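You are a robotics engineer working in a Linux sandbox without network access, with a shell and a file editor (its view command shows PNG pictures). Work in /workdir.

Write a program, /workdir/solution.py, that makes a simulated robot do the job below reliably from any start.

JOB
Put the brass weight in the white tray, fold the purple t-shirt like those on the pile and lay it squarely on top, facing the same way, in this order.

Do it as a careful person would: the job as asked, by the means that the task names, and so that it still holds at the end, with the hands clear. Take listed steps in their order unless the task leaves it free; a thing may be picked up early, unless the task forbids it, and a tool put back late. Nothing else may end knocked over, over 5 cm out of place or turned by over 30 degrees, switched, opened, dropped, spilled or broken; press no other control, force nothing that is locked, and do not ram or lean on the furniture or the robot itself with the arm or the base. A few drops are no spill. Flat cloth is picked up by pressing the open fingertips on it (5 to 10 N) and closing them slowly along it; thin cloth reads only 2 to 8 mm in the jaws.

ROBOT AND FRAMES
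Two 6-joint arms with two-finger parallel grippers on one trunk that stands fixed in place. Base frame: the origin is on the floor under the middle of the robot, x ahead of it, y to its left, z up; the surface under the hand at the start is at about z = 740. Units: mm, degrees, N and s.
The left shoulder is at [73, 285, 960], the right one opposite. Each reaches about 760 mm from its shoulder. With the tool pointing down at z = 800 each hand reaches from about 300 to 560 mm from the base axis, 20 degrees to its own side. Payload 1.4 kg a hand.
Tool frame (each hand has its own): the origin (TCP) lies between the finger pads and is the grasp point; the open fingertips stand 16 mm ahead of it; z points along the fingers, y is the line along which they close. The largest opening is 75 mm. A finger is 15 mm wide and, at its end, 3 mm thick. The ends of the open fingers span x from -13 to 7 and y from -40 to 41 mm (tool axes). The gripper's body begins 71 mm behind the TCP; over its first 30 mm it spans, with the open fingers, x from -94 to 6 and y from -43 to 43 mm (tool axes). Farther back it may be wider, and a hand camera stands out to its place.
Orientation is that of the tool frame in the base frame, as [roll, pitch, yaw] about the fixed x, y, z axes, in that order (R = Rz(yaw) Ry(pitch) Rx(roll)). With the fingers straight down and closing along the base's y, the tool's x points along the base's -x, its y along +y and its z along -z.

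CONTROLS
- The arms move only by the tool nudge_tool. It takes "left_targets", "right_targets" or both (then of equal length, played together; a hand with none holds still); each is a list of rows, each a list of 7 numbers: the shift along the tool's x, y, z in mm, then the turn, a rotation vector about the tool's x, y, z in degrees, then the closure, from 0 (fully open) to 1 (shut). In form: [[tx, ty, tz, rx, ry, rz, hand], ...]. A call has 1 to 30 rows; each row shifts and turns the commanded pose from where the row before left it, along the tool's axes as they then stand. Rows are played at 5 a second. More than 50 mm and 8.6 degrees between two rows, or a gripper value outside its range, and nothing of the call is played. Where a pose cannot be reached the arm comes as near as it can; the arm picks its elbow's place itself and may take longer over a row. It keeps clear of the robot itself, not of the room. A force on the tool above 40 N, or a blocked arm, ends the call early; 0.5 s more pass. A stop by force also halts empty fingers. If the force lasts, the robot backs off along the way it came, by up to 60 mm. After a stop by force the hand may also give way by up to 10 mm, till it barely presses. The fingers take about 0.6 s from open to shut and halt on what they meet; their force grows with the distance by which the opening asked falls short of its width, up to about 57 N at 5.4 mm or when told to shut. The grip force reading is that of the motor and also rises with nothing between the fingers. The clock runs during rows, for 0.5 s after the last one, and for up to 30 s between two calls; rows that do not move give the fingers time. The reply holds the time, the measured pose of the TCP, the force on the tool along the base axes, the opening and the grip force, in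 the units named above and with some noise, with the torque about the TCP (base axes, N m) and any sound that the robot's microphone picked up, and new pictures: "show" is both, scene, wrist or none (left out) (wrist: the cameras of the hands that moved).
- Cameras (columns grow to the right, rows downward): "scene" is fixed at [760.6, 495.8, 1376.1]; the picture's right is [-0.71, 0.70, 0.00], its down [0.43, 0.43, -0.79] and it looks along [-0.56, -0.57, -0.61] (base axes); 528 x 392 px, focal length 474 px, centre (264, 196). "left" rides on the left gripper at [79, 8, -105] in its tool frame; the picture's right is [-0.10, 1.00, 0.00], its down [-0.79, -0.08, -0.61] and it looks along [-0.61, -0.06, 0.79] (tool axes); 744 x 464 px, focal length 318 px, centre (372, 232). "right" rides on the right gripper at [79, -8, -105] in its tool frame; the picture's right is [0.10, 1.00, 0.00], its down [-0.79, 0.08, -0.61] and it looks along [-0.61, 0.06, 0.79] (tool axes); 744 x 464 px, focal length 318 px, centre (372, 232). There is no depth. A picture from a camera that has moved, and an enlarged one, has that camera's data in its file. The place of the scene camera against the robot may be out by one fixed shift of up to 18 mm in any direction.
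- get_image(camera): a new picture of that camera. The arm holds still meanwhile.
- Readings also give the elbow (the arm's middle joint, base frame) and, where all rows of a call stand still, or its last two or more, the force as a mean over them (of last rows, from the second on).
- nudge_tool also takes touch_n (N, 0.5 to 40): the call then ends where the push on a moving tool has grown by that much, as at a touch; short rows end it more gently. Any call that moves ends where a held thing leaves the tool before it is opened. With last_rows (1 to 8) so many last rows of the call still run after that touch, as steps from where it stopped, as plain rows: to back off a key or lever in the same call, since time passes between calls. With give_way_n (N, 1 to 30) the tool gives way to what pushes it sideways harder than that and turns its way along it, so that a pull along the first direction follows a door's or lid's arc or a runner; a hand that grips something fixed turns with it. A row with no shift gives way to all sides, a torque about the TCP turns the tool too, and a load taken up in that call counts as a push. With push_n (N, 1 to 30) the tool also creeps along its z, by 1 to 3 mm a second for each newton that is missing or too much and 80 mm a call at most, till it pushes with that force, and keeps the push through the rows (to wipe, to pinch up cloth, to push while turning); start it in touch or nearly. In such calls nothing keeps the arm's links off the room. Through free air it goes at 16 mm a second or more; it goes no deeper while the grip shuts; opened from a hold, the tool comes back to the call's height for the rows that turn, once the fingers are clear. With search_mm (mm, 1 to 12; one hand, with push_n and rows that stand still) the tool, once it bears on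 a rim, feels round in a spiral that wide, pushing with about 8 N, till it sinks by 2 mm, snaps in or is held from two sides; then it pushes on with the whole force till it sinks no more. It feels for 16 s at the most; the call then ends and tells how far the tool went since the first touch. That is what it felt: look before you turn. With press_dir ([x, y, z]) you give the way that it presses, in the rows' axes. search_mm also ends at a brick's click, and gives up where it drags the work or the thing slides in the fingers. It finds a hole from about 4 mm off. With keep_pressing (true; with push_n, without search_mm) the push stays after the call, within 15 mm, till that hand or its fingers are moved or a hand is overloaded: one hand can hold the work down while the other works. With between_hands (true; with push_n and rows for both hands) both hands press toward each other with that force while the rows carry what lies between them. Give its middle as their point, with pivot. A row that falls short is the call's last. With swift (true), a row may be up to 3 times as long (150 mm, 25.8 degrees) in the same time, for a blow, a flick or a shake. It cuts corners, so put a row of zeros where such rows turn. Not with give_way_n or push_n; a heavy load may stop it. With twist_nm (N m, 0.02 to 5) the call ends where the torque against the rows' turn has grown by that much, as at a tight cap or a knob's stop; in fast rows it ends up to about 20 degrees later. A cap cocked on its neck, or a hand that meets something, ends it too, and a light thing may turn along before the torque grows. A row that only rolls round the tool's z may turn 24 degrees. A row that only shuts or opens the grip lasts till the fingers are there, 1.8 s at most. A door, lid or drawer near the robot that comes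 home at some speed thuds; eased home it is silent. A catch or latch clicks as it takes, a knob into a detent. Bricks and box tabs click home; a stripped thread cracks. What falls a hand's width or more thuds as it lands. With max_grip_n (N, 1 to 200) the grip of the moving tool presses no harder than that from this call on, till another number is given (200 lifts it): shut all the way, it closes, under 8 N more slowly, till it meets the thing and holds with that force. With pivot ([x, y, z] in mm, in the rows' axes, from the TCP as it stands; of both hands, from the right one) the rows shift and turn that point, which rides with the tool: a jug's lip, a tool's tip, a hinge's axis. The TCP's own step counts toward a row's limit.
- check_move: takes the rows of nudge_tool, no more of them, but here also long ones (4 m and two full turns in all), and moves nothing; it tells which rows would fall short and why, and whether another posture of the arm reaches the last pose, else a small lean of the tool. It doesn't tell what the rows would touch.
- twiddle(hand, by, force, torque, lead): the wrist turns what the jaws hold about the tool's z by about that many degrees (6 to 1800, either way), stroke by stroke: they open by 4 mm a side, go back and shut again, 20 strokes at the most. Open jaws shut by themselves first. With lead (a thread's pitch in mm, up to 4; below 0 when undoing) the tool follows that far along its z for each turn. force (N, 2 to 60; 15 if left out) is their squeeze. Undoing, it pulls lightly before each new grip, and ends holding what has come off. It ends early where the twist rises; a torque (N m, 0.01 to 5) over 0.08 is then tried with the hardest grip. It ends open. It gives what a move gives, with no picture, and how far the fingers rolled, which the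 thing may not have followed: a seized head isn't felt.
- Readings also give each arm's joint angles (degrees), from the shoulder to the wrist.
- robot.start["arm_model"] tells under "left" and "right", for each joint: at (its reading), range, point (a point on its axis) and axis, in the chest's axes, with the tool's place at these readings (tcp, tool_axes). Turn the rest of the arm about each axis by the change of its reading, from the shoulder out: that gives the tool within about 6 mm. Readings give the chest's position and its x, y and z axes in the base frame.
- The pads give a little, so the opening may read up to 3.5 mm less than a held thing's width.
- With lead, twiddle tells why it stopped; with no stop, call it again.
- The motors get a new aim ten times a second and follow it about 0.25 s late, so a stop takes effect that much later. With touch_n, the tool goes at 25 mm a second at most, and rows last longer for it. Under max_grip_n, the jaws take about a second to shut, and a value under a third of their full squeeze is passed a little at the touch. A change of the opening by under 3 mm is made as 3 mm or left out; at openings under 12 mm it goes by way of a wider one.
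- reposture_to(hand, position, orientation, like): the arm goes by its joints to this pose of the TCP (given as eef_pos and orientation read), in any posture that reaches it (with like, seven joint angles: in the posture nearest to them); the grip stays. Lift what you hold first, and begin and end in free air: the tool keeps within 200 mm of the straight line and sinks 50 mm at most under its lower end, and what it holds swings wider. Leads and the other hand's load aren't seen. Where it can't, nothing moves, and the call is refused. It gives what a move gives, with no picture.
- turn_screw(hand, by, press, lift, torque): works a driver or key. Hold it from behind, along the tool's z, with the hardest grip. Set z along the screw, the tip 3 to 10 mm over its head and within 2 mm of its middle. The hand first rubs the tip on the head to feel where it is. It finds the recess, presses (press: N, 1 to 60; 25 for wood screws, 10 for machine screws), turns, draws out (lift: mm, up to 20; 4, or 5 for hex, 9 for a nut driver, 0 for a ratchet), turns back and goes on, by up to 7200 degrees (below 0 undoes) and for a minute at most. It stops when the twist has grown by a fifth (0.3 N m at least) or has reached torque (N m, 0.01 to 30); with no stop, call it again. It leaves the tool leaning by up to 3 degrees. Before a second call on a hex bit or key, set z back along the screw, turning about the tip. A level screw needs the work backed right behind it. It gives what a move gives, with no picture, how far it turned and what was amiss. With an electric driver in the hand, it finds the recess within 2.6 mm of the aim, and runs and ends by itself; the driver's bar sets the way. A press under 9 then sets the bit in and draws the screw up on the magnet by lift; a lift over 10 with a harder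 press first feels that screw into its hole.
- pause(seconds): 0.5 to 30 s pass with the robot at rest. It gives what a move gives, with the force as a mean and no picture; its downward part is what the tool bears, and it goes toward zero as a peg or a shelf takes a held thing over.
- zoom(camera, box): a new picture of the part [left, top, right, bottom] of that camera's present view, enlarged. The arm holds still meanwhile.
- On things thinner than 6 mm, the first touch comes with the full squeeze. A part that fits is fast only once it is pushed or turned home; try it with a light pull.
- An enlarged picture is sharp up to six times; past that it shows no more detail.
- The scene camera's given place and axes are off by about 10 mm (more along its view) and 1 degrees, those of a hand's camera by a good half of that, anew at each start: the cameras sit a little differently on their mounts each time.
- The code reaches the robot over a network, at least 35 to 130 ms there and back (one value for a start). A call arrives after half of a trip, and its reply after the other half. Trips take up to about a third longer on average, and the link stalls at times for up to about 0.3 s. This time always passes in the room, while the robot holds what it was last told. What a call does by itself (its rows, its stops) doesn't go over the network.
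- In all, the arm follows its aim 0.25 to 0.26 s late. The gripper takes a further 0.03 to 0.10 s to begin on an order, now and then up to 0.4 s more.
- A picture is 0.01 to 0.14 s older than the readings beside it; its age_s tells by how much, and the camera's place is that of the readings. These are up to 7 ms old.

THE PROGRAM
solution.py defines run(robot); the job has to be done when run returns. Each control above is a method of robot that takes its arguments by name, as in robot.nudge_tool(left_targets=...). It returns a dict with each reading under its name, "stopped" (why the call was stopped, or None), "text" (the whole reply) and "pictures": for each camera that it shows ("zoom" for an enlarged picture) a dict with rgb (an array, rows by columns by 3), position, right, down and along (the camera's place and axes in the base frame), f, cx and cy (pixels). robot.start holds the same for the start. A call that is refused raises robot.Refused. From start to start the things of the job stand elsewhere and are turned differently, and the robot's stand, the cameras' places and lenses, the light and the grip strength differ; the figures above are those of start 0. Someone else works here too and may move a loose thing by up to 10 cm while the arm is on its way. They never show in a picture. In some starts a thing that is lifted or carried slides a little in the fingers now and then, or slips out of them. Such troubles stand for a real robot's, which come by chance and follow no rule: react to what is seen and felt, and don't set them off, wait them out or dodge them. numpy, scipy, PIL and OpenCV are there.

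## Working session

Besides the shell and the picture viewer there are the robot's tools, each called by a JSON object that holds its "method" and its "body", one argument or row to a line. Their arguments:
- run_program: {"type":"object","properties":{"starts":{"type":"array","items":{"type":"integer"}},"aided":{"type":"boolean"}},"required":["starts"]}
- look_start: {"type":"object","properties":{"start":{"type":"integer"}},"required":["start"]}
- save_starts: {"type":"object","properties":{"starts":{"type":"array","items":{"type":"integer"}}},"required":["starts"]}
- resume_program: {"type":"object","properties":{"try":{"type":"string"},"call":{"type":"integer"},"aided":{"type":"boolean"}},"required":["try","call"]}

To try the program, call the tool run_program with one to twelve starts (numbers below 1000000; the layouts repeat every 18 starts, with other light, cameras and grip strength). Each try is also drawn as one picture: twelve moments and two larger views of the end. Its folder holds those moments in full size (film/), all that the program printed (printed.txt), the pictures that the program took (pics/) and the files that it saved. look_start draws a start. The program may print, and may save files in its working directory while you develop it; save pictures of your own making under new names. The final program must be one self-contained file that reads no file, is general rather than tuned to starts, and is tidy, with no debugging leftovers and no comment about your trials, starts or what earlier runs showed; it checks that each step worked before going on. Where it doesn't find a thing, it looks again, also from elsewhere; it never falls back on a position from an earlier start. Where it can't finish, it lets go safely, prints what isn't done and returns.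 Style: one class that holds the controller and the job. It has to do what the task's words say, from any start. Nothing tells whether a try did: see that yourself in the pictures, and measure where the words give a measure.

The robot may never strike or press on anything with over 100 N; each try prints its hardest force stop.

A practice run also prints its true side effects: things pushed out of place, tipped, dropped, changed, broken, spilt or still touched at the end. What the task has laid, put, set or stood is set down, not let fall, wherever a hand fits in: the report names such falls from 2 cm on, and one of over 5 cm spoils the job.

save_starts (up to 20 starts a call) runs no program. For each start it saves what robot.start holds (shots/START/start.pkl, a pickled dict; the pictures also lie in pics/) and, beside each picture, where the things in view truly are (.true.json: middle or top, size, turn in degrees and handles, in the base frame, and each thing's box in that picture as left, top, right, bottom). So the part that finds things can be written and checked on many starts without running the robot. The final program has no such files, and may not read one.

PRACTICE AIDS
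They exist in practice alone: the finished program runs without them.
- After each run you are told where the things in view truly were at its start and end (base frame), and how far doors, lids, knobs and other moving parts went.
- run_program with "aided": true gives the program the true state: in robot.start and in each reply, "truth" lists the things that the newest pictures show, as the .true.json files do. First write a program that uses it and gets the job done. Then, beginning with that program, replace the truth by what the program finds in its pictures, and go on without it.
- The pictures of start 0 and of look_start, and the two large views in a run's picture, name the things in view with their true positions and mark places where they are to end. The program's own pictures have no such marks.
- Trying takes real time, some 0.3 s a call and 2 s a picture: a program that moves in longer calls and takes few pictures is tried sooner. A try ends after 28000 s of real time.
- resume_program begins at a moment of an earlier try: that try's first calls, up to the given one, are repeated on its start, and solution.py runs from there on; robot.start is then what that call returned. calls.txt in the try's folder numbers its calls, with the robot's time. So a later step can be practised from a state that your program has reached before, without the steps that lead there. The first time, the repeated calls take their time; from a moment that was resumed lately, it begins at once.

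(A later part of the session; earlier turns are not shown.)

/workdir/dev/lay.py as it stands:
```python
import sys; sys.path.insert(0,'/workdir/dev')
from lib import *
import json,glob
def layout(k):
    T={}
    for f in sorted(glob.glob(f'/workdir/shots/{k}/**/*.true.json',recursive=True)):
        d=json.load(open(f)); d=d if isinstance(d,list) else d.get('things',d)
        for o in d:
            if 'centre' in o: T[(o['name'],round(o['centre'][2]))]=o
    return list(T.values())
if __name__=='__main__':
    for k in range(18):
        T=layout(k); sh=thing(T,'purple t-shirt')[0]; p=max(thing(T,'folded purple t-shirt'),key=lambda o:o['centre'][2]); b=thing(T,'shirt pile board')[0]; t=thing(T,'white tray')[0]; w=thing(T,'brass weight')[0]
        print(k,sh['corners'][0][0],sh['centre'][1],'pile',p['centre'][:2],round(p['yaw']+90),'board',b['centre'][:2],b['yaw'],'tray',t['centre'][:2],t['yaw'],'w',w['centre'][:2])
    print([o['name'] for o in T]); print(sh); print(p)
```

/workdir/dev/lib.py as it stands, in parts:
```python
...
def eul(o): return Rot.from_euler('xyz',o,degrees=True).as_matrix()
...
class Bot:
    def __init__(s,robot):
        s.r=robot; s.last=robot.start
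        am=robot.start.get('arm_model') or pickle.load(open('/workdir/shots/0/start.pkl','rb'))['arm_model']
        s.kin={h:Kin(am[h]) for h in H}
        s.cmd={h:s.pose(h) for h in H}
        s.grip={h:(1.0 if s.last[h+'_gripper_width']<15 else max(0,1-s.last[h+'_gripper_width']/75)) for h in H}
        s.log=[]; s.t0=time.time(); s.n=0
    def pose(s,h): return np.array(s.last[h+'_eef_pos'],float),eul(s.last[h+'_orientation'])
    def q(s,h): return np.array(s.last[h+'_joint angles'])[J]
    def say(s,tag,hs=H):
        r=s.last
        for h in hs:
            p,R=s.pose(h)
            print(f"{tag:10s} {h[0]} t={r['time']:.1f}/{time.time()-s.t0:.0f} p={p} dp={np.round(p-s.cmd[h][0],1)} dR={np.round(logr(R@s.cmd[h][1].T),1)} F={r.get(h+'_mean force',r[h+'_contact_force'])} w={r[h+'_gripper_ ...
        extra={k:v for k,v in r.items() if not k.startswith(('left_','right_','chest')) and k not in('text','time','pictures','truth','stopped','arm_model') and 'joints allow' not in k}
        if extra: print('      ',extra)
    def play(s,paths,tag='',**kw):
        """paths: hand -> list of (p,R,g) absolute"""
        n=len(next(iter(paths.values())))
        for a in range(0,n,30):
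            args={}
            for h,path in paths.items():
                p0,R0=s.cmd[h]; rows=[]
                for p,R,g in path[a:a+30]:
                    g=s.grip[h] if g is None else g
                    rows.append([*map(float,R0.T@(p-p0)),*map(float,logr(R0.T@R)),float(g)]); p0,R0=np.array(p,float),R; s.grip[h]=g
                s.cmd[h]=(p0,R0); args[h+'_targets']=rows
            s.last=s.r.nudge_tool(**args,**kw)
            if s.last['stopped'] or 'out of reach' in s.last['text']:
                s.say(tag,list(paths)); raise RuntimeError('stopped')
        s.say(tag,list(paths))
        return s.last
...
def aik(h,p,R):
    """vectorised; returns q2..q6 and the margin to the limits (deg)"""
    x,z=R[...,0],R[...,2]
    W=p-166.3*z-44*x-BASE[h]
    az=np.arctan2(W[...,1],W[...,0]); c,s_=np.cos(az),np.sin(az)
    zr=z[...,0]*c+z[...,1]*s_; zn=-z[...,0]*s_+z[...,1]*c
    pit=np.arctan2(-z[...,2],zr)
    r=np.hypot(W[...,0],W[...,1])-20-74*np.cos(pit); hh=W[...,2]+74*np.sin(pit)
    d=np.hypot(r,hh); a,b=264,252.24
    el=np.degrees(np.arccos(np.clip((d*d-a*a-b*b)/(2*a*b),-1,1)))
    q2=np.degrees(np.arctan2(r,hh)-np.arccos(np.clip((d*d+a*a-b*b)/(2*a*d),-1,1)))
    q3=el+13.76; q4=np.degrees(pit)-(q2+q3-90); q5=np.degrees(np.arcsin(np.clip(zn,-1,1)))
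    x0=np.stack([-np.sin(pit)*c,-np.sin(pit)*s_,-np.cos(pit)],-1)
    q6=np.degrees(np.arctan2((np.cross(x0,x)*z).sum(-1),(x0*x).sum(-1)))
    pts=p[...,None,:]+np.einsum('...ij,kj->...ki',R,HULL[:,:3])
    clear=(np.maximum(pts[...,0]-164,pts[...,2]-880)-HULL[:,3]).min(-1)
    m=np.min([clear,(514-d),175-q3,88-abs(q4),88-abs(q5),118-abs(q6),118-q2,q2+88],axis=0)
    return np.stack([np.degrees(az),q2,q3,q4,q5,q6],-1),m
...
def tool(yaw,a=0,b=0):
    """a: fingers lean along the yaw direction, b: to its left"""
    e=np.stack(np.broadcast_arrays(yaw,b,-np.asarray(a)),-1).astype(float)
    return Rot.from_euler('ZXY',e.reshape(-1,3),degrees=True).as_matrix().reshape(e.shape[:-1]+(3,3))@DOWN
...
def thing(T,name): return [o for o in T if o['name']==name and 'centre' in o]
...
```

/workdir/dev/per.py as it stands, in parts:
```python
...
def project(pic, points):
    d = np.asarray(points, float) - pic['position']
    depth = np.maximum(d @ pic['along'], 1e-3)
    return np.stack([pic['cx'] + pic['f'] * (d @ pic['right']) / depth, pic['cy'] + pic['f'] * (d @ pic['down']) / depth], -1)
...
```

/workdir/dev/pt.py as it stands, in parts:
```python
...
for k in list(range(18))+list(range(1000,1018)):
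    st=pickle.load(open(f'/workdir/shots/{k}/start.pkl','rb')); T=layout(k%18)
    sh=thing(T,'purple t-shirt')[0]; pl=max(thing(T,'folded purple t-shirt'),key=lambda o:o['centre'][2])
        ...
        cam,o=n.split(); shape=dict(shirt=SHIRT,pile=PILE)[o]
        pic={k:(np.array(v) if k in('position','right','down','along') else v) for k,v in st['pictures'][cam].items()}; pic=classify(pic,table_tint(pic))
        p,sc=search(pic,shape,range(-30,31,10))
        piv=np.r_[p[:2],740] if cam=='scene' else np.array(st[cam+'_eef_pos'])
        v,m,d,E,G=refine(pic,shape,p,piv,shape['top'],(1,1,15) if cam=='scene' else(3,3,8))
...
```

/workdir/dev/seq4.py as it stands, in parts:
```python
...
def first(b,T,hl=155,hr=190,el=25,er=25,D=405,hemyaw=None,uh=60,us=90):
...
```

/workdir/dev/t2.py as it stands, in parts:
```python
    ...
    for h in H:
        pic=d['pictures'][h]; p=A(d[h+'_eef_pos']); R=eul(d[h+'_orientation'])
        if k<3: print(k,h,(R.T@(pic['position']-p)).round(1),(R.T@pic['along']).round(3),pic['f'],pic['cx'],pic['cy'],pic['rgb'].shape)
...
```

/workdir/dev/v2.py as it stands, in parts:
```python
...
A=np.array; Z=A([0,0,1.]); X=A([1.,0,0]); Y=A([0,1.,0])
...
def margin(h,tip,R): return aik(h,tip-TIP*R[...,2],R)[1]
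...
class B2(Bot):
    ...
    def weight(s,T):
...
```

View /workdir/dev/t.png

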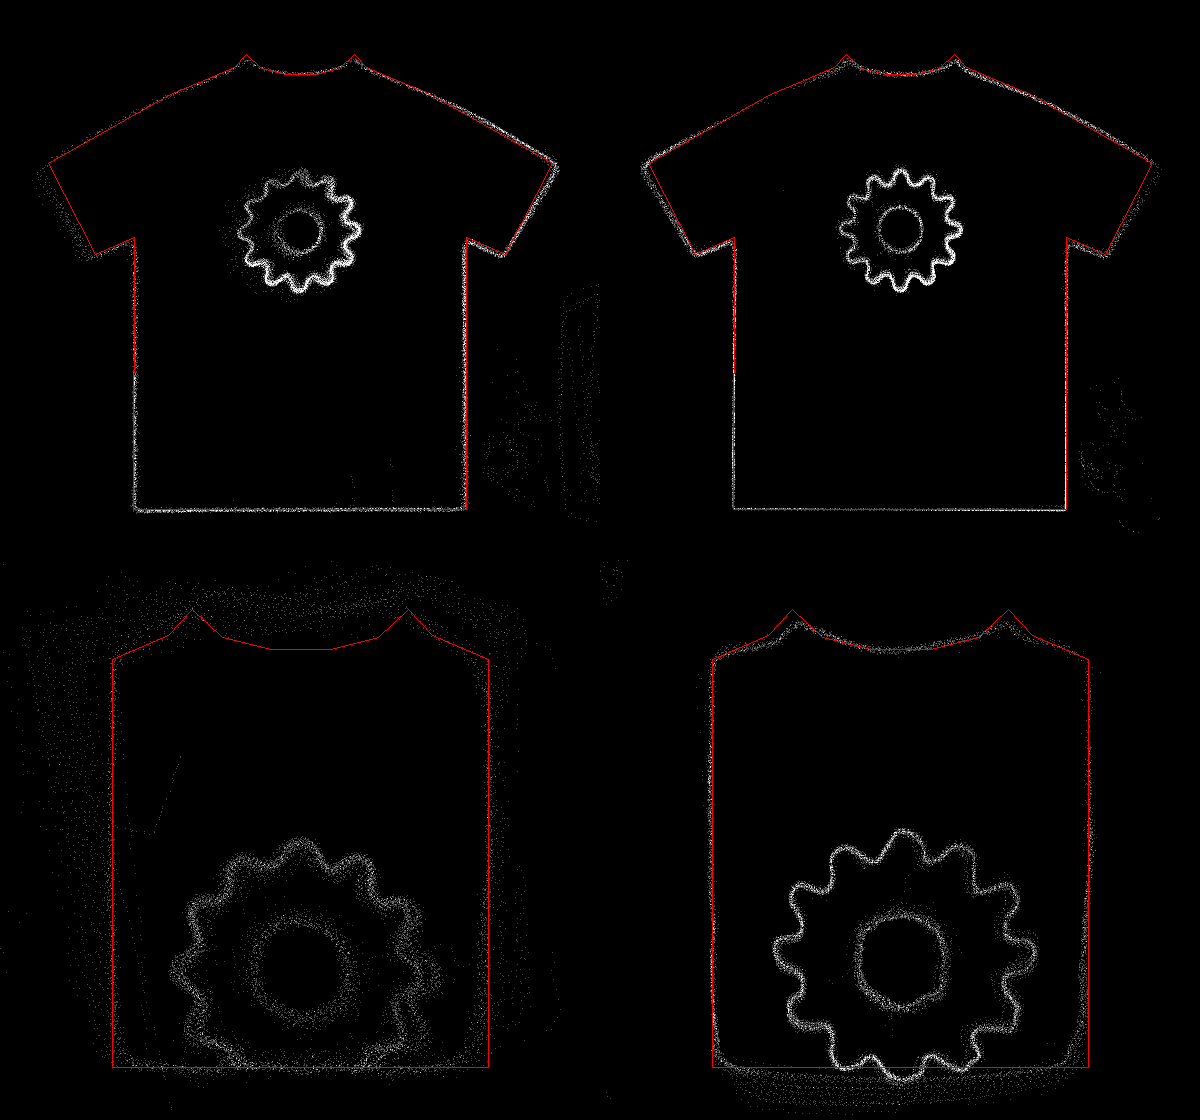

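```bash
cd /workdir && cat > dev/t1.py <<'EOF'
import sys,glob; sys.path.insert(0,'/workdir/dev')
from lay import *
np.set_printoptions(precision=1,suppress=True,linewidth=200)
V=[];P=[]
for k in list(range(18))+list(range(1000,1018)):
    st=pickle.load(open(f'/workdir/shots/{k}/start.pkl','rb'))
    for h in H:
        pic=st['pictures'][h]; R=eul(st[h+'_orientation']); V.append(np.r_[(np.array(pic['position'])-st[h+'_eef_pos'])@R,100*np.array(pic['along'])@R,pic['f'],pic['rgb'].shape[:2]])
    P.append(np.r_[st['left_eef_pos'],st['right_eef_pos'],st['chest position']])
for v in(V,P): v=np.array(v); print(v.min(0),v.max(0),sep='\n')
print(type(pic['position']))
for f in sorted(glob.glob('/workdir/runs/*/s/*_left_weight.pkl')):
    k=int(f.split('start')[1].split('/')[0]); T=layout(k%18)
    for g in (f,f.replace('001_left_weight','002_left_tray')):
        if not os.path.exists(g): continue
        for o in pickle.load(open(g,'rb'))['truth'] or []:
            if 'centre' in o and not(o['name']=='brass weight' and g!=f):
                d=min((np.array(o['centre'])-t['centre'] for t in thing(T,o['name'])),key=np.linalg.norm)
                if np.linalg.norm(d)>4: print(g[14:],o['name'],d)
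EOF
python dev/t1.py; grep -E "press|INSET|half " runs/012_start3/log.txt | grep -v " r t=" | cut -c1-140 | head -12
```

```text
[  77.4   -8.3 -105.   -61.1   -6.3   78.9  318.5  464.   744. ]
[  80.8    8.8 -104.1  -60.7    6.2   79.2  318.5  464.   744. ]
[ 255.4  -10.7  952.7  259.4 -392.6  951.7   -0.2   -0.2  959.8]
[ 353.7  172.8 1008.   381.6 -106.7 1032.4    0.2    0.2  960.1]
<class 'numpy.ndarray'>
  [press] rows 5 gap (55, 'ha', 'ha') margin {'left': 18, 'right': 32} tilt {'left': 34, 'right': 26}
press      l t=64.2/425 p=[500.9 -96.  763.7] dp=[ 4.2 -5.3 21.7] dR=[-0.8 -1.7  0.2] F=[-3.6, 2.4, 3.6] w=60.4 g=0.0 
INSET left 16.5
INSET right -5.5
  [press] rows 7 gap (46, 'ha', 'ha') margin {'left': 19, 'right': 32} tilt {'left': 34, 'right': 26}
press      l t=67.3/462 p=[499.6 -95.6 763.2] dp=[ 3.  -9.5 21.2] dR=[-1.8 -1.2 -0.4] F=[2.6, -2.9, 5.0] w=59.7 g=0.6 
INSET left 7.5
INSET right 12.0
  [press] rows 7 gap (43, 'ha', 'ha') margin {'left': 20} tilt {'left': 34}
press      l t=69.6/491 p=[498.2 -95.2 762.6] dp=[ 1.5 -6.2 20.6] dR=[-1.4 -0.8 -0.5] F=[-9.2, 7.4, 5.6] w=59.7 g=0.3 
INSET left 10.5
half       l t=89.8/686 p=[496.6 -95.9 762. ] dp=[-0.1 -6.9 20.3] dR=[-1.8 -0.  -0.2] F=[-2.3, 1.8, 4.7] w=0.0 g=41.6 
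```

```bash
cd /workdir && cat > dev/t1.py <<'EOF'
import sys,glob; sys.path.insert(0,'/workdir/dev')
from lay import *
from v2 import *
for k in range(18):
    T=layout(k); sh=thing(T,'purple t-shirt')[0]; xh=sh['corners'][0][0]
    pile=max(thing(T,'folded purple t-shirt'),key=lambda o:o['centre'][2]); py=pile['yaw']+90; pc=A(pile['centre'])
    out=[]
    for cap in(-50,-20):
      xa=np.clip(xh-45,255,300); ye=min(pc[1]-95-115*abs(np.sin(np.radians(py)))-22,cap); p=A([xa+222,ye-30,740])
      for yaw,b in((-85,0),(-75,0),(-75,4),(-65,4)):
        a=np.arange(0,60.); m=margin('left',p-10*Z,tool(yaw,a,b)); out.append(int(a[np.argmax(m>=4)]))
    print(k,pc[:2],py,p.round(),out)
EOF
python dev/t1.py; grep -h "\[half\]" runs/013_start*/log.txt | cut -c1-120
```

```text
0 [388.  68.] 2.0 [477. -83. 740.] [22, 20, 18, 18, 22, 20, 18, 18]
1 [403. 163.] 13.0 [477. -50. 740.] [21, 20, 17, 17, 15, 14, 12, 12]
2 [373.  79.] 2.0 [477. -72. 740.] [21, 20, 17, 17, 19, 18, 16, 16]
3 [505.  27.] 4.0 [ 477. -128.  740.] [31, 28, 26, 25, 31, 28, 26, 25]
4 [499.  71.] -6.0 [522. -88. 740.] [35, 31, 28, 27, 35, 31, 28, 27]
5 [476. 228.] -3.0 [522. -50. 740.] [33, 30, 27, 26, 28, 25, 22, 21]
6 [464.  62.] 4.0 [477. -93. 740.] [24, 22, 19, 19, 24, 22, 19, 19]
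7 [344. 147.] 2.0 [477. -50. 740.] [21, 20, 17, 17, 15, 14, 12, 12]
8 [435. 159.] -6.0 [477. -50. 740.] [21, 20, 17, 17, 15, 14, 12, 12]
9 [373.  72.] 1.0 [477. -77. 740.] [21, 20, 17, 17, 20, 19, 17, 17]
10 [424.  98.] -6.0 [477. -61. 740.] [21, 20, 17, 17, 17, 16, 14, 14]
11 [517. 121.] -1.0 [522. -50. 740.] [33, 30, 27, 26, 28, 25, 22, 21]
12 [509. 180.] 13.0 [477. -50. 740.] [21, 20, 17, 17, 15, 14, 12, 12]
13 [445. 177.] -5.0 [477. -50. 740.] [21, 20, 17, 17, 15, 14, 12, 12]
14 [453.  62.] 9.0 [ 477. -103.  740.] [26, 24, 21, 21, 26, 24, 21, 21]
15 [429.  34.] 6.0 [ 477. -125.  740.] [30, 28, 25, 25, 30, 28, 25, 25]
16 [377.  57.] -9.0 [ 477. -108.  740.] [27, 25, 22, 22, 27, 25, 22, 22]
17 [379. 147.] -9.0 [477. -50. 740.] [21, 20, 17, 17, 15, 14, 12, 12]
  [half] rows 11 gap (28, 'ha', 'ha') margin {'left': 24, 'right': 38} tilt {'left': 29, 'right': 26}
  [half] rows 11 gap (28, 'ha', 'ha') margin {'left': 27, 'right': 34} tilt {'left': 27, 'right': 26}
  [half] rows 12 gap (37, 'ha', 'ha') margin {'left': 25, 'right': 35} tilt {'left': 29, 'right': 26}
  [half] rows 12 gap (39, 'ha', 'ha') margin {'left': 25, 'right': 31} tilt {'left': 26, 'right': 26}
  [half] rows 11 gap (35, 'ha', 'ha') margin {'left': 27, 'right': 34} tilt {'left': 28, 'right': 26}
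  [half] rows 11 gap (38, 'ha', 'ha') margin {'left': 30, 'right': 35} tilt {'left': 27, 'right': 26}
```

```bash
cd /workdir && cat > dev/job.py <<'EOF'
"""Put the brass weight in the tray, fold the t-shirt and lay it on the pile.

The shirt lies face up. It is lifted by its left fold line and laid down in a Z, which turns both
sides under and leaves a strip. The strip is lifted by its middle, which halves it, and is laid on
the pile. Lengths are in mm and angles in degrees; a pose on the table is (x, y, yaw).
"""
import cv2
import numpy as np
from scipy.optimize import least_squares
from scipy.spatial.transform import Rotation

LEFT, RIGHT = HANDS = ("left", "right")
SIDE = {LEFT: 1, RIGHT: -1}
X, Y, Z = np.eye(3)
FLAT = np.array([1.0, 1.0, 0.0])

ARM_BASE = {hand: np.array([60.0, 300.0 * SIDE[hand], 960.0]) for hand in HANDS}
TIP = np.array([0.0, 0.0, 12.0])  # the point that is steered, in the tool frame
APEX = np.array([3.0, 0.0, 16.0])  # the fingers' end as the hand camera sees it
HAND_HULL = np.array([[80, 0, -105, 22], [0, 0, 12, 10]]  # spheres: x, y, z, radius
                     + [[x, y, z, 0] for x in (-94, 10) for y in (-50, 50) for z in (-70, -100)], float)
STAND_FRONT, STAND_TOP = 164.0, 880.0
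TABLE, PILE_TOP, TRAY_FLOOR = 740.0, 790.0, 752.0

# Left halves of the outlines: along the shirt from the hem, and across it from the middle.
NECK = [(430, 94), (442, 66), (452, 54), (441, 39), (435, 15)]
BODY = [(0, 166.5), (270, 167), (253, 206), (345, 256), (415, 132)]
PRINT_AT = 280.0
PILE_MIDDLE = 340.0

P = dict(uh=62, us=86, hem_right=92, neck_right=98, el=25, er=25, slack=4, half=215, inset=16, op2=70, pull=26, roll=0,
         over=150, end=-100, op1=34, land='J')


def turn(vector):
    return Rotation.from_rotvec(np.asarray(vector, float), degrees=True).as_matrix()


def turn_between(first, second):
    return Rotation.from_matrix(first.T @ second).as_rotvec(degrees=True)


def about_z(angle):
    return turn(angle * Z)


def heading(vector):
    return np.degrees(np.arctan2(vector[1], vector[0]))


def place(pose, along, across, z):
    """A point of a thing that lies at pose, in the base frame."""
    return np.array([pose[0], pose[1], 0.0]) + about_z(pose[2]) @ [along, across, z]


def within(pose, points):
    """Base-frame points as (along, across) of a thing that lies at pose."""
    return (points[..., :2] - pose[:2]) @ about_z(pose[2])[:2, :2]


def pointing_down(yaw, ahead=0.0, aside=0.0):
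    """Tool rotation with the fingers down, leaning ahead along yaw and aside to its left."""
    angles = np.stack(np.broadcast_arrays(yaw, aside, -np.asarray(ahead)), -1).astype(float)
    return Rotation.from_euler("ZXY", angles, degrees=True).as_matrix() @ np.diag([-1.0, 1.0, -1.0])


def leeway(hand, tip, rotation):
    """How far tool poses stay from the joint limits, from full stretch and from the robot's stand."""
    tcp = tip - rotation @ TIP
    x, z = rotation[..., 0], rotation[..., 2]
    wrist = tcp - 166.3 * z - 44 * x - ARM_BASE[hand]
    swing = np.arctan2(wrist[..., 1], wrist[..., 0])
    cos, sin = np.cos(swing), np.sin(swing)
    pitch = np.arctan2(-z[..., 2], z[..., 0] * cos + z[..., 1] * sin)
    out = np.hypot(wrist[..., 0], wrist[..., 1]) - 20 - 74 * np.cos(pitch)
    up = wrist[..., 2] + 74 * np.sin(pitch)
    span, upper, fore = np.hypot(out, up), 264.0, 252.24
    elbow = np.degrees(np.arccos(np.clip((span**2 - upper**2 - fore**2) / (2 * upper * fore), -1, 1))) + 13.76
    shoulder = np.degrees(np.arctan2(out, up)
                          - np.arccos(np.clip((span**2 + upper**2 - fore**2) / (2 * upper * span), -1, 1)))
    nod = np.degrees(pitch) - shoulder - elbow + 90
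    wag = np.degrees(np.arcsin(np.clip(z[..., 1] * cos - z[..., 0] * sin, -1, 1)))
    level = -np.stack([np.sin(pitch) * cos, np.sin(pitch) * sin, np.cos(pitch)], -1)
    roll = np.degrees(np.arctan2((np.cross(level, x) * z).sum(-1), (level * x).sum(-1)))
    hull = tcp[..., None, :] + np.einsum("...ij,kj->...ki", rotation, HAND_HULL[:, :3])
    clear = (np.maximum(hull[..., 0] - STAND_FRONT, hull[..., 2] - STAND_TOP) - HAND_HULL[:, 3]).min(-1)
    return np.min([clear, 514 - span, 175 - elbow, 118 - shoulder, shoulder + 88,
                   88 - abs(nod), 88 - abs(wag), 118 - abs(roll)], axis=0)


def reachable(hand, tip, rotation, need):
    """The rotation, leaned away from the shoulder as little as reaching tip takes."""
    leans = np.arange(-30.0, 95.0)
    options = turn(leans[:, None] * (about_z(heading(tip - ARM_BASE[hand])) @ -Y)) @ rotation
    return options[np.argmin(abs(leans) + 100 * np.maximum(need - leeway(hand, tip, options), 0))]


def project(view, points):
    rays = points - view["position"]
    depth = np.maximum(rays @ view["along"], 1e-3)[..., None]
    return view["f"] * np.stack([rays @ view["right"], rays @ view["down"]], -1) / depth + [view["cx"], view["cy"]]


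def on_plane(view, pixels, z):
    rays = (pixels - [view["cx"], view["cy"]]) / view["f"] @ [view["right"], view["down"]] + view["along"]
    return view["position"] + rays * (z - view["position"][2]) / np.minimum(rays[..., 2:], -1e-3)


def sample(view, image, points):
    pixels = np.clip(project(view, points) - 0.5, -9, 9999).astype(np.float32)
    return cv2.remap(image.astype(np.float32), pixels[..., 0], pixels[..., 1], cv2.INTER_LINEAR)


def table_grid(z, step):
    x, y = np.mgrid[120:960:step, -840:640:step].astype(float)
    return np.dstack([x, y, np.full(x.shape, z)])


def grown(mask, by):
    return cv2.dilate(mask.astype(np.uint8), np.ones((2 * by + 1, 2 * by + 1), np.uint8)) > 0


def border(inner, outer, by):
    """Pixels on the edge of one mask that lie next to another."""
    rows, columns = np.nonzero(inner & grown(~inner, 1) & grown(outer, by))
    return np.c_[columns, rows] + 0.5


def tints(rgb):
    """Logarithms of red to green, of blue to green and of green."""
    red, green, blue = cv2.split(np.log(cv2.GaussianBlur(rgb.astype(np.float32), (0, 0), 1.0) + 8))
    return np.dstack([red - green, blue - green, green])


def wood_tint(picture):
    """The table's colour in a picture, against which that camera's other colours are judged."""
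    seen = sample(picture, tints(picture["rgb"]), table_grid(TABLE, 10)[17:]).reshape(-1, 3)
    warm = seen[(seen[:, 0] > 0) & (seen[:, 1] < -0.1)]
    return np.median(warm[warm[:, 2] > np.percentile(warm[:, 2], 90) - 0.6], axis=0)


def colour_masks(rgb, wood):
    red, blue, light = cv2.split(tints(rgb) - wood)
    purple = (red > 0.1) & (blue > 0.15) & (red + blue > 0.55)
    brass = (blue < -0.3) & (red < -0.42 * blue) & (rgb[..., 0] < 245)
    orange = ~brass & ~purple & (red - blue > 0.4) & (light > -0.9)
    board = (blue - red > 0.6) & (red < -0.2) & (light > -1.1)
    table = (abs(red) < 0.16) & (abs(blue) < 0.2) & (light > -0.9)
    white = (abs(red + 0.19) < 0.09) & (abs(blue - 0.28) < 0.14) & (light > -0.6)
    return dict(purple=purple, brass=brass, orange=orange, cloth=purple | orange, ground=board | table, white=white)


def patches(view, mask, z, close):
    """The patches of a mask as seen from above: (middle, width, length, area, share of ground around)."""
    step = 2
    grid = table_grid(z, step)
    solid = ~grown(~grown(sample(view, mask, grid) > 0.5, close), close)
    ground = sample(view, view["ground"] | view["purple"], grid)
    count, labels, stats, _ = cv2.connectedComponentsWithStats(solid.astype(np.uint8))
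    for label in range(1, count):
        area = stats[label, cv2.CC_STAT_AREA] * step**2
        if area > 300:
            patch = labels == label
            middle, size, _ = cv2.minAreaRect(grid[patch][:, :2].astype(np.float32))
            yield np.array([*middle, z]), min(size), max(size), area, ground[grown(patch, 9) & ~grown(patch, 4)].mean()


def garment(left_half, rim_z, print_z, right_half=None):
    """A shape to look for: its outline and the heights of that outline and of the print."""
    left = np.array(left_half, float)
    right = left * [1, -1] if right_half is None else np.array(right_half, float)
    return dict(outline=np.vstack([right, left[::-1]]), rim_z=rim_z, print_z=print_z)


SHIRT = garment(BODY + NECK, TABLE + 2, TABLE + 2)
STRIP = garment([(0, 88), (432, 88)] + NECK[1:], TABLE + 5, TABLE + 10)
PILE = garment([(226, 82), (240, 91), (300, 94)] + NECK, PILE_TOP - 18, PILE_TOP - 4)


def outline_offsets(outline, points):
    """Signed distances of points from an outline, and its outward normals there."""
    sides = np.roll(outline, -1, axis=0) - outline
    lengths = np.linalg.norm(sides, axis=1)
    sides /= lengths[:, None]
    gaps = points[:, None] - outline
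    gaps -= np.clip((gaps * sides).sum(-1), 0, lengths)[..., None] * sides
    nearest = (gaps**2).sum(-1).argmin(1)
    gap, normals = gaps[np.arange(len(points)), nearest], sides[nearest, ::-1] * [1, -1]
    return np.linalg.norm(gap, axis=1) * np.sign((gap * normals).sum(1)), normals


def print_offsets(points, teeth):
    """Radial distances of points from the edge of the printed cogwheel."""
    along, across = (points - [PRINT_AT, 0]).T
    return np.hypot(along, across) - 55 - teeth * np.cos(12 * np.arctan2(across, along))


def rough_pose(view, shape, yaws, near=None):
    """The pose at which a shape covers the cloth in a view best, and a score that is about 1 or more for a match."""
    step = 6
    grid = table_grid(shape["print_z"], step)
    cloth = sample(view, 1.0 * view["cloth"] - view["ground"], grid)
    orange = sample(view, view["orange"], grid)
    middle = np.array([shape["outline"][:, 0].mean(), 0.0])
    half = int(np.linalg.norm(shape["outline"] - middle, axis=1).max() / step) + 10
    allowed = True if near is None else np.linalg.norm(within(near, grid) - middle, axis=-1) < 130
    best = (-np.inf,)
    for yaw in yaws:
        rotation = about_z(yaw)[:2, :2]
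        inside, disc = np.zeros((2, 2 * half + 1, 2 * half + 1), np.float32)
        cells = (np.vstack([shape["outline"], [PRINT_AT, 0]]) - middle) @ rotation.T / step + half
        cells = np.round(cells[:, ::-1]).astype(np.int32)
        cv2.fillPoly(inside, [cells[:-1]], 1)
        cv2.circle(disc, cells[-1].tolist(), 60 // step, 3, -1)
        score = allowed * sum(cv2.filter2D(image, -1, kernel, borderType=cv2.BORDER_CONSTANT)
                              for image, kernel in ((cloth, 2 * inside - grown(inside, 9)), (orange, disc)))
        cell = np.unravel_index(score.argmax(), score.shape)
        best = max(best, (score[cell] / inside.sum(), *(grid[cell][:2] - rotation @ middle), yaw))
    return np.array(best[1:]), best[0]


def fine_pose(view, shape, pose, radius=600.0, touching=False):
    """Fit a shape to the edges in a view, together with the camera's error in tilt and height.

    Gives the pose, or None if too few edges agree, and the cloth's edge points in the shape's frame.
    """
    pivot = view.get("apex", place(pose, PRINT_AT, 0, TABLE))
    lift = pivot[2] - TABLE - 2 if touching else 0.0
    doubt = np.array([40, 40, 15] + ([3, 3, 1 if touching else 4] if "apex" in view else [0.3, 0.3, 2]))

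    def local(guess, pixels, z):
        tilt = turn([guess[3], guess[4], 0])
        camera = dict(view, position=pivot + tilt @ (view["position"] - pivot),
                      **{axis: tilt @ view[axis] for axis in ("right", "down", "along")})
        return within(guess, on_plane(camera, pixels, shape[z] + lift + guess[5]))

    def close_by(pixels):
        pixels = pixels[np.linalg.norm((on_plane(view, pixels, shape["rim_z"] + lift) - pivot)[:, :2], axis=1) < radius]
        return pixels[::len(pixels) // 400 + 1]

    def errors(guess, rim, cog, teeth):
        return np.r_[outline_offsets(shape["outline"], local(guess, rim, "rim_z"))[0],
                     0.5 * print_offsets(local(guess, cog, "print_z"), teeth), 6 * (guess - prior) / doubt]

    edges = close_by(border(view["cloth"], view["ground"], 5))
    cogs = close_by(border(view["orange"], view["purple"], 3))
    guess = prior = np.r_[pose, 0, 0, 0]
    for gate, teeth in ((45, 0), (22, 0), (10, 5.5)):
        points = local(guess, edges, "rim_z")
        offsets, normals = outline_offsets(shape["outline"], points)
        usable = abs(offsets) < gate
        if shape is PILE:  # on its near sides, the pile's flank hides the edge of its top
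            usable &= ((within(guess, view["position"]) - points) * normals).sum(1) < 0
        cog = cogs[abs(print_offsets(local(guess, cogs, "print_z"), 0)) < gate + 6]
        guess = least_squares(errors, guess, args=(edges[usable], cog, teeth),
                              loss="soft_l1", f_scale=gate / 5, max_nfev=12).x
    view["fit"] = guess, usable.sum(), len(cog)  #DEV
    return guess[:3] if usable.sum() + len(cog) / 2 >= 50 else None, local(guess, edges, "rim_z")


def edge_beyond(view, outward):
    """How far the cloth reaches beyond the fingertips that rest on it, or None if no edge is seen."""
    steps = np.arange(60, -45, -0.5)
    points = view["apex"] + steps[:, None, None] * outward + np.linspace(-14, 14, 9)[:, None] * np.cross(Z, outward)
    cloth = sample(view, view["cloth"], points).mean(1) > 0.5
    edges = steps[:-1][cloth[1:] & ~cloth[:-1]]
    return edges[np.argmin(abs(edges - 15))] if len(edges) else None


class ShirtFolder:
    def __init__(self, robot):
        self.robot = robot
        self.readings = robot.start
        pictures = robot.start["pictures"]
        self.aim = {hand: (*self.measured(hand), self.width(hand)) for hand in HANDS}
        self.wood = {camera: wood_tint(picture) for camera, picture in pictures.items()}
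        self.apex_seen = {}  # the fingers' end in each hand camera's axes
        for hand in HANDS:
            tip, rotation = self.measured(hand)
            apex = tip + rotation @ (APEX - TIP)
            self.apex_seen[hand] = self.axes(pictures[hand]) @ (apex - pictures[hand]["position"])
        self.mount_error = {hand: np.zeros(3) for hand in HANDS}
        self.pile = None

    # Moving

    def measured(self, hand):
        rotation = Rotation.from_euler("xyz", self.readings[hand + "_orientation"], degrees=True).as_matrix()
        return self.readings[hand + "_eef_pos"] + rotation @ TIP, rotation

    def width(self, hand):
        return self.readings[hand + "_gripper_width"]

    def plan(self, ways, speed, need):
        """Cut the hands' waypoints into rows: for each row, its waypoint's number and each hand's aim."""
        rows, last = [], {hand: self.aim[hand] for hand in ways}
        for number, goals in enumerate(zip(*ways.values())):
            legs = {}
            for hand, goal in zip(ways, goals):
                tip, rotation, opening = (old if new is None else new
                                          for old, new in zip(last[hand], (*goal, None, None)))
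                rotation = reachable(hand, tip, rotation, need)
                legs[hand] = (*last[hand][:2], tip - last[hand][0], turn_between(last[hand][1], rotation), opening)
            least = max(max(np.linalg.norm(leg[2]) * 5 / speed, np.linalg.norm(leg[3]) / 7.2) for leg in legs.values())
            for count in range(max(1, int(np.ceil(least))), 90):
                steps = [{hand: (tip + shift * part,
                                 reachable(hand, tip + shift * part, rotation @ turn(swing * part), need - 1), opening)
                          for hand, (tip, rotation, shift, swing, opening) in legs.items()}
                         for part in np.arange(1, count + 1) / count]
                if all(np.linalg.norm(turn_between(before[hand][1], after[hand][1])) < 8.5
                       for before, after in zip([last] + steps, steps) for hand in ways):
                    break
            else:
                raise RuntimeError("the arms have no way to the next place")
            rows += [(number, step) for step in steps]
            last = steps[-1]
        return rows

    def play(self, steps, **options):
        """Play up to 30 rows. Gives why they ended early, or None."""
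        targets = {hand + "_targets": [] for hand in steps[0]}
        aim = dict(self.aim)
        for step in steps:
            for hand, (tip, rotation, opening) in step.items():
                old_tip, old, _ = aim[hand]
                shift = old.T @ (tip - old_tip - (rotation - old) @ TIP)
                row = [*shift, *turn_between(old, rotation), np.clip(1 - opening / 75, 0, 1)]
                targets[hand + "_targets"].append([float(value) for value in row])
            aim.update(step)
        self.readings = self.robot.nudge_tool(**targets, **options)
        self.aim = aim
        ended = self.readings["stopped"] or ("short" if "out of reach" in self.readings["text"] else None)
        if ended:
            for hand in steps[0]:
                self.aim[hand] = (*self.measured(hand), aim[hand][2])
                if ended == "short":
                    self.settle(hand)
        return ended

    def settle(self, hand):
        """Make the commanded pose known again after a row that fell short."""
        try:
            self.readings = self.robot.reposture_to(
                hand=hand, position=self.readings[hand + "_eef_pos"],
                orientation=self.readings[hand + "_orientation"], like=self.readings[hand + "_joint angles"])
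        except self.robot.Refused:
            pass

    def move(self, ways, speed=200.0, **options):
        """Lead the hands through waypoints (tip, rotation, opening); what is left out or None stays.

        Gives False if a force or a lost grip ended the move.
        """
        need = 5
        rows = self.plan(ways, speed, need)
        while rows:
            batch, rows = rows[:30], rows[30:]
            ended = self.play([step for _, step in batch], **options)
            if ended == "short":
                need += 6
                if need > 20:
                    raise RuntimeError("a place is out of the arms' reach")
                number, _ = min(batch, key=lambda row: sum(np.linalg.norm(row[1][hand][0] - self.aim[hand][0])
                                                           for hand in ways))
                ways = {hand: way[number:] for hand, way in ways.items()}
                rows = self.plan(ways, speed, need)
            elif ended:
                return False
        return True

    def travel(self, ways, speed=200.0):
        """A move of empty hands through free air, where nothing should be met."""
        if not self.move(ways, speed):
            raise RuntimeError("a move was stopped: " + self.readings["stopped"])

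    def set_opening(self, hands, opening, rows=2):
        self.move({hand: [(None, None, opening)] * rows for hand in hands})

    def holds(self, hand):
        return self.aim[hand][2] == 0 and self.width(hand) > 1.0

    def stance(self, hand, point, yaw, ahead=0.0, freedom=30.0):
        """The reachable rotation nearest to the wished one for working at point, with the camera clear."""
        swivel, lean, aside = (axis.ravel() for axis in np.mgrid[-60:61:5, -20:45:1, -3:4:3].astype(float))
        options = pointing_down(yaw + swivel, lean, aside)
        spare = np.minimum(*(leeway(hand, point + z * Z, options) for z in (-12, 12)))
        camera = point + options @ (HAND_HULL[0, :3] - APEX)
        over_pile = (abs(within(self.pile, camera) - [PILE_MIDDLE, 0]) < [150, 125]).all(1)
        cost = ((swivel * 10 / freedom)**2 + (lean - ahead)**2 + 8 * aside**2 + 5000 * np.maximum(6 - spare, 0)
                + 30 * over_pile * np.maximum(PILE_TOP + 28 - camera[:, 2], 0))
        best = np.argmin(cost)
        return options[best] if spare[best] >= 5 else None

    # Seeing

    @staticmethod
    def axes(picture):
        return np.array([picture["right"], picture["down"], picture["along"]])

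    def look(self, camera):
        view = dict(self.robot.get_image(camera=camera)["pictures"][camera])
        view.update(colour_masks(view["rgb"], self.wood[camera]))
        if camera in HANDS:
            view["apex"] = view["position"] + self.apex_seen[camera] @ self.axes(view)
            view["position"] = view["position"] + self.mount_error[camera] @ self.axes(view)
        return view

    def calibrate_cameras(self):
        """Find how each hand camera sits on its mount from where it sees the open fingertips."""
        self.set_opening(HANDS, 75)
        wide = {hand: self.look(hand) for hand in HANDS}
        self.set_opening(HANDS, 14)
        for hand, view in wide.items():
            change = tints(self.look(hand)["rgb"]) - tints(view["rgb"])
            change = change[..., 2] + np.maximum(change[..., :2].max(-1), 0)
            change -= np.median(change)
            ends = view["apex"] + np.outer([-39, 39], self.measured(hand)[1][:, 1])
            seen = []
            for u, v in project(view, ends).astype(int):
                window = change[v - 45:v + 70, u - 50:u + 50]
                bared = window > max(0.2, 0.3 * np.percentile(window, 95))
                count, labels, stats, _ = cv2.connectedComponentsWithStats(bared.astype(np.uint8))
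                if count > 1:
                    rows, columns = np.nonzero(labels == 1 + stats[1:, cv2.CC_STAT_AREA].argmax())
                    seen.append([u - 49.5 + columns[rows <= rows.min() + 1].mean(), v - 44.5 + rows.min()])
            if len(seen) == 2:
                fit = least_squares(lambda error: (project(view, ends - error @ self.axes(view)) - seen).ravel(),
                                    np.zeros(3))
                if abs(fit.fun).max() < 5 and np.linalg.norm(fit.x) < 30:
                    self.mount_error[hand] = fit.x

    def views(self, hand, around):
        """Views of the table: as the cameras stand, and then from several places above a point."""
        yield from (self.look(camera) for camera in ("scene", hand))
        for shift in ((-40, 0), (-40, 130), (-40, -130), (90, 0)):
            spot = np.array([around[0] + shift[0], around[1] + shift[1], TABLE + 230])
            self.travel({hand: [(spot, pointing_down(heading(spot - ARM_BASE[hand]) / 2), 75)]})
            yield from (self.look(camera) for camera in (hand, "scene"))

    def find(self, name, see, views):
        for view in views:
            found = see(view)
            if found is not None:
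                return found
        raise RuntimeError(f"the {name} was not found")

    @staticmethod
    def see_shape(view, shape, yaws, near=None):
        pose, score = rough_pose(view, shape, yaws, near)
        view["score"] = score  #DEV
        return fine_pose(view, shape, pose)[0] if score > 0.5 else None

    def see_pile(self, view):
        yaws = range(-40, 41, 10) if self.pile is None else self.pile[2] + np.array([-8, 0, 8])
        return self.see_shape(view, PILE, yaws, self.pile)

    def see_shirt(self, view):
        return self.see_shape(view, SHIRT, range(-48, 33, 8))

    @staticmethod
    def see_tray(view):
        trays = [(area, middle) for middle, width, length, area, ground
                 in patches(view, grown(~grown(~view["white"], 1), 1), TRAY_FLOOR + 10, 3)
                 if 65 < width < 125 and 90 < length < 150 and area > 4500 and ground > 0.5]
        return max(trays, key=lambda tray: tray[0])[1] if trays else None

    def see_weight(self, view, floor=TABLE):
        """The point on which the weight stands, which may be on the pile."""
        for z in (PILE_TOP - 4, floor):
            found = [(area, middle - 12 * Z) for middle, width, length, area, _ in patches(view, view["brass"], z + 12, 3)
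                     if 22 < width < 62 and length < 95 and area > 500
                     and (z == floor or (abs(within(self.pile, middle) - [PILE_MIDDLE, 0]) < [112, 92]).all())]
            if found:
                return max(found, key=lambda weight: weight[0])[1]
        return None

    # The weight

    def grasp_weight(self, hand, spot):
        """Come down over the weight, following it if it has moved, and take it by its knob."""
        height = 130
        for _ in range(6):
            rotation = self.stance(hand, spot + 20 * Z, heading(spot - ARM_BASE[hand]))
            if rotation is None:
                return False
            self.travel({hand: [(spot + height * Z, rotation, 60), (spot + 70 * Z,)]})
            view = self.look(hand)
            seen = self.see_weight(view)
            if seen is None:
                return False
            shift, spot = np.linalg.norm(seen - spot), seen
            height = 70 if shift < 35 else 110
            if shift < 8:
                break
        lag = (self.aim[hand][0] - self.measured(hand)[0]) * FLAT
        if not self.move({hand: [(spot + lag + 55 * Z,), (spot + lag + 12 * Z,)]}, speed=80):
            return False
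        self.set_opening([hand], 0)
        return 8 < self.width(hand) < 48

    def carry_weight(self, hand, spot):
        """Carry the weight over the pile's height to above a point."""
        tip, rotation, _ = self.aim[hand]
        swing = about_z(heading(spot - ARM_BASE[hand]) - heading(tip - ARM_BASE[hand]))
        height = (PILE_TOP + 55) * Z
        return self.move({hand: [(tip * FLAT + height,), (spot * FLAT + height, swing @ rotation)]}) and self.holds(hand)

    def set_weight_down(self, hand, spot):
        lag = (self.aim[hand][0] - self.measured(hand)[0]) * FLAT
        if self.move({hand: [(spot + lag / 2 + 50 * Z,)]}, speed=120):
            self.move({hand: [(spot + lag / 2 + 12 * Z,)]}, speed=50)
        self.set_opening([hand], max(38, self.width(hand) + 12))

    def rise(self, hand, opening=None):
        tip = self.aim[hand][0]
        self.move({hand: [(None, None, opening), (tip * FLAT + max(tip[2], TABLE + 140) * Z,)]})

    def put_weight_in_tray(self):
        beside_pile = place(self.pile, PILE_MIDDLE - 60, 150, TABLE)
        for _ in range(6):
            tray = self.find("tray", self.see_tray, self.views(LEFT, beside_pile))
            spot = self.find("weight", self.see_weight, self.views(LEFT, (380, 0)))
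            if np.linalg.norm((spot - tray) * FLAT) < 42:
                return
            hand = LEFT if self.stance(LEFT, spot + 20 * Z, heading(spot - ARM_BASE[LEFT])) is not None else RIGHT
            goal = tray if hand == LEFT else place(self.pile, PILE_MIDDLE - 60, -165, TABLE)
            if self.grasp_weight(hand, spot) and self.carry_weight(hand, goal):
                if hand == LEFT:
                    goal = self.find("tray", self.see_tray, map(self.look, (hand, "scene"))) * FLAT + TRAY_FLOOR * Z
                self.set_weight_down(hand, goal)
                self.rise(hand)
            else:
                self.rise(hand, 60)
            if hand == RIGHT:
                self.park(RIGHT)
            else:
                view = self.look(hand)
                tray, spot = self.see_tray(view), self.see_weight(view, TRAY_FLOOR)
                if tray is not None and spot is not None and np.linalg.norm((spot - tray) * FLAT) < 42:
                    return
        raise RuntimeError("the weight could not be put in the tray")

    def park(self, *hands):
        self.travel({hand: [(np.array([330, 380 * SIDE[hand] - 70, TABLE + 200]), pointing_down(0), 75)]
                     for hand in hands})

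    # The shirt

    def press(self, points, opening):
        """Lift the open fingertips a little and press them on the cloth at these points."""
        for _ in range(2):
            ways = {hand: [(self.aim[hand][0] * FLAT + (TABLE + 28) * Z, None, opening)]
                    + [(point * FLAT + (TABLE + z) * Z,) for z in (28, 18, 10, 3, -3, -9)]
                    for hand, point in points.items()}
            if self.move(ways, speed=100):
                return
        raise RuntimeError("the fingers met something above the cloth")

    def pinch(self, grips, opening, tolerance, least):
        """Pinch up the cloth. grips gives each hand's point, rotation and gauge, which tells from a view
        how the pressed fingertips have to shift."""
        if any(rotation is None for _, rotation, _ in grips.values()):
            raise RuntimeError("the shirt is out of reach")
        self.travel({hand: [(point + 90 * Z, rotation, opening), (point + 28 * Z,)]
                     for hand, (point, rotation, _) in grips.items()})
        points = {hand: 2 * grip[0] - self.measured(hand)[0] for hand, grip in grips.items()}
        for attempt in range(4):
            unsure = dict(points)
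            for _ in range(4):
                self.press(unsure, opening)
                shifts = {hand: grips[hand][2](self.look(hand), attempt) for hand in unsure}
                unsure = {hand: points[hand] + 0.9 * shift for hand, shift in shifts.items()
                          if tolerance < np.linalg.norm(shift) < 70}
                if not unsure:
                    break
                points.update(unsure)
            # A slight bob makes each step of the closing last one row.
            openings = [*np.arange(opening - 6, 11.9, -6), 0, 0, 0]
            self.move({hand: [(self.aim[hand][0] - 0.3 * (i % 2) * Z, None, width)
                              for i, width in enumerate(openings, 1)] for hand in points})
            points = {hand: point for hand, point in points.items() if self.thickness(hand) < least / (1 + attempt // 2)}
            if not points:
                return
            self.move({hand: [(self.aim[hand][0] + 22 * Z,), (None, None, opening)] for hand in points})
        raise RuntimeError("the cloth could not be pinched up")

    def thickness(self, hand):
        """The thickness of the cloth in the jaws, with the pads' give added."""
        return self.width(hand) + self.readings[hand + "_grip_force"] / 40 if self.holds(hand) else 0.0

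    def pinch_shirt(self, hand, pose, target, inward, rotation, radius):
        """Pinch the spread shirt at a point of its own frame; gives where it was taken."""
        taken = np.array(target, float)

        def gauge(view, attempt):
            seen, _ = fine_pose(view, SHIRT, pose, radius, touching=True)
            if seen is None:
                return np.zeros(3)
            taken[:] = within(seen, view["apex"])
            self.note('gauge', hand, taken, view["fit"])  #DEV
            return (place(seen, target[0] + 4 * attempt * inward, target[1], 0) - view["apex"]) * FLAT

        self.pinch({hand: (place(pose, *target, TABLE), rotation, gauge)}, P['op1'], 5, 2.8)
        return taken

    def find_shirt(self):
        """Find the spread shirt from above its hem, and draw the hem closer if the left hand can't reach it."""
        shirt = self.find("shirt", self.see_shirt, self.views(RIGHT, (380, -300)))
        for _ in range(4):
            corner = place(shirt, 40, 135, TABLE)
            yaw = heading(corner - ARM_BASE[LEFT])
            self.travel({LEFT: [(np.array([320, 0, TABLE + 150]), pointing_down(yaw, 10), 14), (corner + 110 * Z,)]})
            shirt = self.find("shirt", self.see_shirt, map(self.look, (LEFT, "scene", RIGHT)))
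            hem = place(shirt, 28, P['uh'] - 12, TABLE)
            if self.stance(LEFT, hem, heading(hem - ARM_BASE[LEFT])) is not None:
                return shirt
            corner = place(shirt, 25, 135, TABLE)
            rotation = self.stance(LEFT, corner, yaw)
            if rotation is None:
                break
            self.travel({LEFT: [(corner + 30 * Z, rotation, 20)]})
            self.press({LEFT: corner}, 20)
            self.move({LEFT: [(self.aim[LEFT][0] + about_z(shirt[2]) @ [-8, 50, 0],)]}, speed=60)
            self.rise(LEFT)
        raise RuntimeError("the shirt is out of reach")

    def take_fold_line(self, shirt):
        """Take the hem with the left hand and the shoulder with the right.

        Gives for each hand the point of the shirt that it holds and its yaw against the shirt.
        """
        yaw = heading(place(shirt, 25, P['uh'], 0) - ARM_BASE[LEFT])
        target = (10 + 16 * abs(np.sin(np.radians(yaw - shirt[2]))), P['uh'])
        point = place(shirt, *target, TABLE)
        hem = self.pinch_shirt(LEFT, shirt, target, 1, self.stance(LEFT, point, yaw), 400)

        # Drawing the hem in brings the shoulder within the right hand's reach and makes room for that arm.
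        hold = np.array([245, max(point[1] + 60, -150), TABLE + 90])
        swing = heading(place(shirt, 415, P['uh'], 0) - hold)
        self.travel({LEFT: [(point + 34 * Z,), (hold, turn(-50 * X) @ pointing_down(yaw + swing - shirt[2]))],
                     RIGHT: [(None,), (np.array([450, -380, TABLE + 190]), pointing_down(10, 10), 14)]}, speed=150)
        drawn = self.find("shirt", self.see_shirt, map(self.look, (RIGHT, "scene")))
        target = (412, P['us'])
        point = place(drawn, *target, TABLE)
        right_yaw = (drawn[2] + heading(point - ARM_BASE[RIGHT])) / 2
        self.travel({RIGHT: [(point + 90 * Z, pointing_down(right_yaw))]})
        closer, _ = fine_pose(self.look(RIGHT), SHIRT, drawn, 190)
        drawn = drawn if closer is None else closer
        rotation = self.stance(RIGHT, place(drawn, *target, TABLE), right_yaw, freedom=10)
        shoulder = self.pinch_shirt(RIGHT, drawn, target, -1, rotation, 150)
        return {LEFT: (hem, yaw - shirt[2]), RIGHT: (shoulder, right_yaw - drawn[2])}

    def fold_sides(self):
        """Fold the spread shirt into a strip beside the pile; gives about where the strip lies."""
        shirt = self.find_shirt()
        held = self.take_fold_line(shirt)
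        pile_edge = min(place(self.pile, along, -117, 0)[1] for along in (226, 455))
        strip = np.array([np.clip(shirt[0] - 50, 260, 305), min(pile_edge, -45) - 90, 0.0])
        reach = {LEFT: held[LEFT][0][1] + P['hem_right'], RIGHT: held[RIGHT][0][1] + P['neck_right']}
        extra = {LEFT: P['el'], RIGHT: P['er']}

        def line(*stages):
            """Waypoints by the share of the way back to the right fold, the added height and the lean."""
            ways = {hand: [] for hand in HANDS}
            for back, share, rise, lean in stages:
                for hand, ((along, across), yaw) in held.items():
                    tip = place(strip, along - P['slack'] * (hand == RIGHT), across - back * (reach[hand] + extra[hand]),
                                TABLE + 16 + share * (reach[hand] - 16) + rise)
                    if hand == LEFT:
                        rotation = turn(-lean * X) @ pointing_down(max(yaw, np.interp(lean, [0, 70], [yaw, -25])), 8)
                    else:
                        rotation = reachable(hand, tip, pointing_down(yaw, 0, 20 * back), 8)
                        tip[2] += max(0, TABLE + 38 - (tip + rotation @ (HAND_HULL[0, :3] - TIP))[2])
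                    ways[hand].append((tip, rotation))
            return ways

        done = (self.move({LEFT: [(self.aim[LEFT][0] + 30 * Z,)], RIGHT: [(self.aim[RIGHT][0] + 110 * Z,)]})
                and self.move(line(*[(0, 1, 182, 55)] * 3)) and self.mark('top')
                and self.move(line((0.5, 1, 100, 66), (1, 1, 0, 68)), speed=150) and self.mark('rev')
                and self.move(line(*[(part, part, 0, 30 + 38 * part) for part in (0.75, 0.5, 0.25, 0)]), speed=150))
        if not done:
            raise RuntimeError("the shirt slipped while its sides were folded")
        self.set_opening(HANDS, 30, 1)
        self.travel({LEFT: [(self.aim[LEFT][0] + [0, 30, 70],)], RIGHT: [(self.aim[RIGHT][0] + [0, 10, 70],)]})
        return strip

    def measure_strip(self, strip):
        """Look down on the strip and on the pile. Gives the strip's pose and its shape as it came out."""
        above_pile = place(self.pile, PILE_MIDDLE - 40, 0, PILE_TOP + 110)
        self.travel({LEFT: [(place(strip, 110, 170, TABLE + 200), pointing_down(-35, 20), 75),
                            (above_pile, pointing_down(self.pile[2] - 15))],
                     RIGHT: [(place(strip, 170, -110, TABLE + 220), pointing_down(15, 20), 75),
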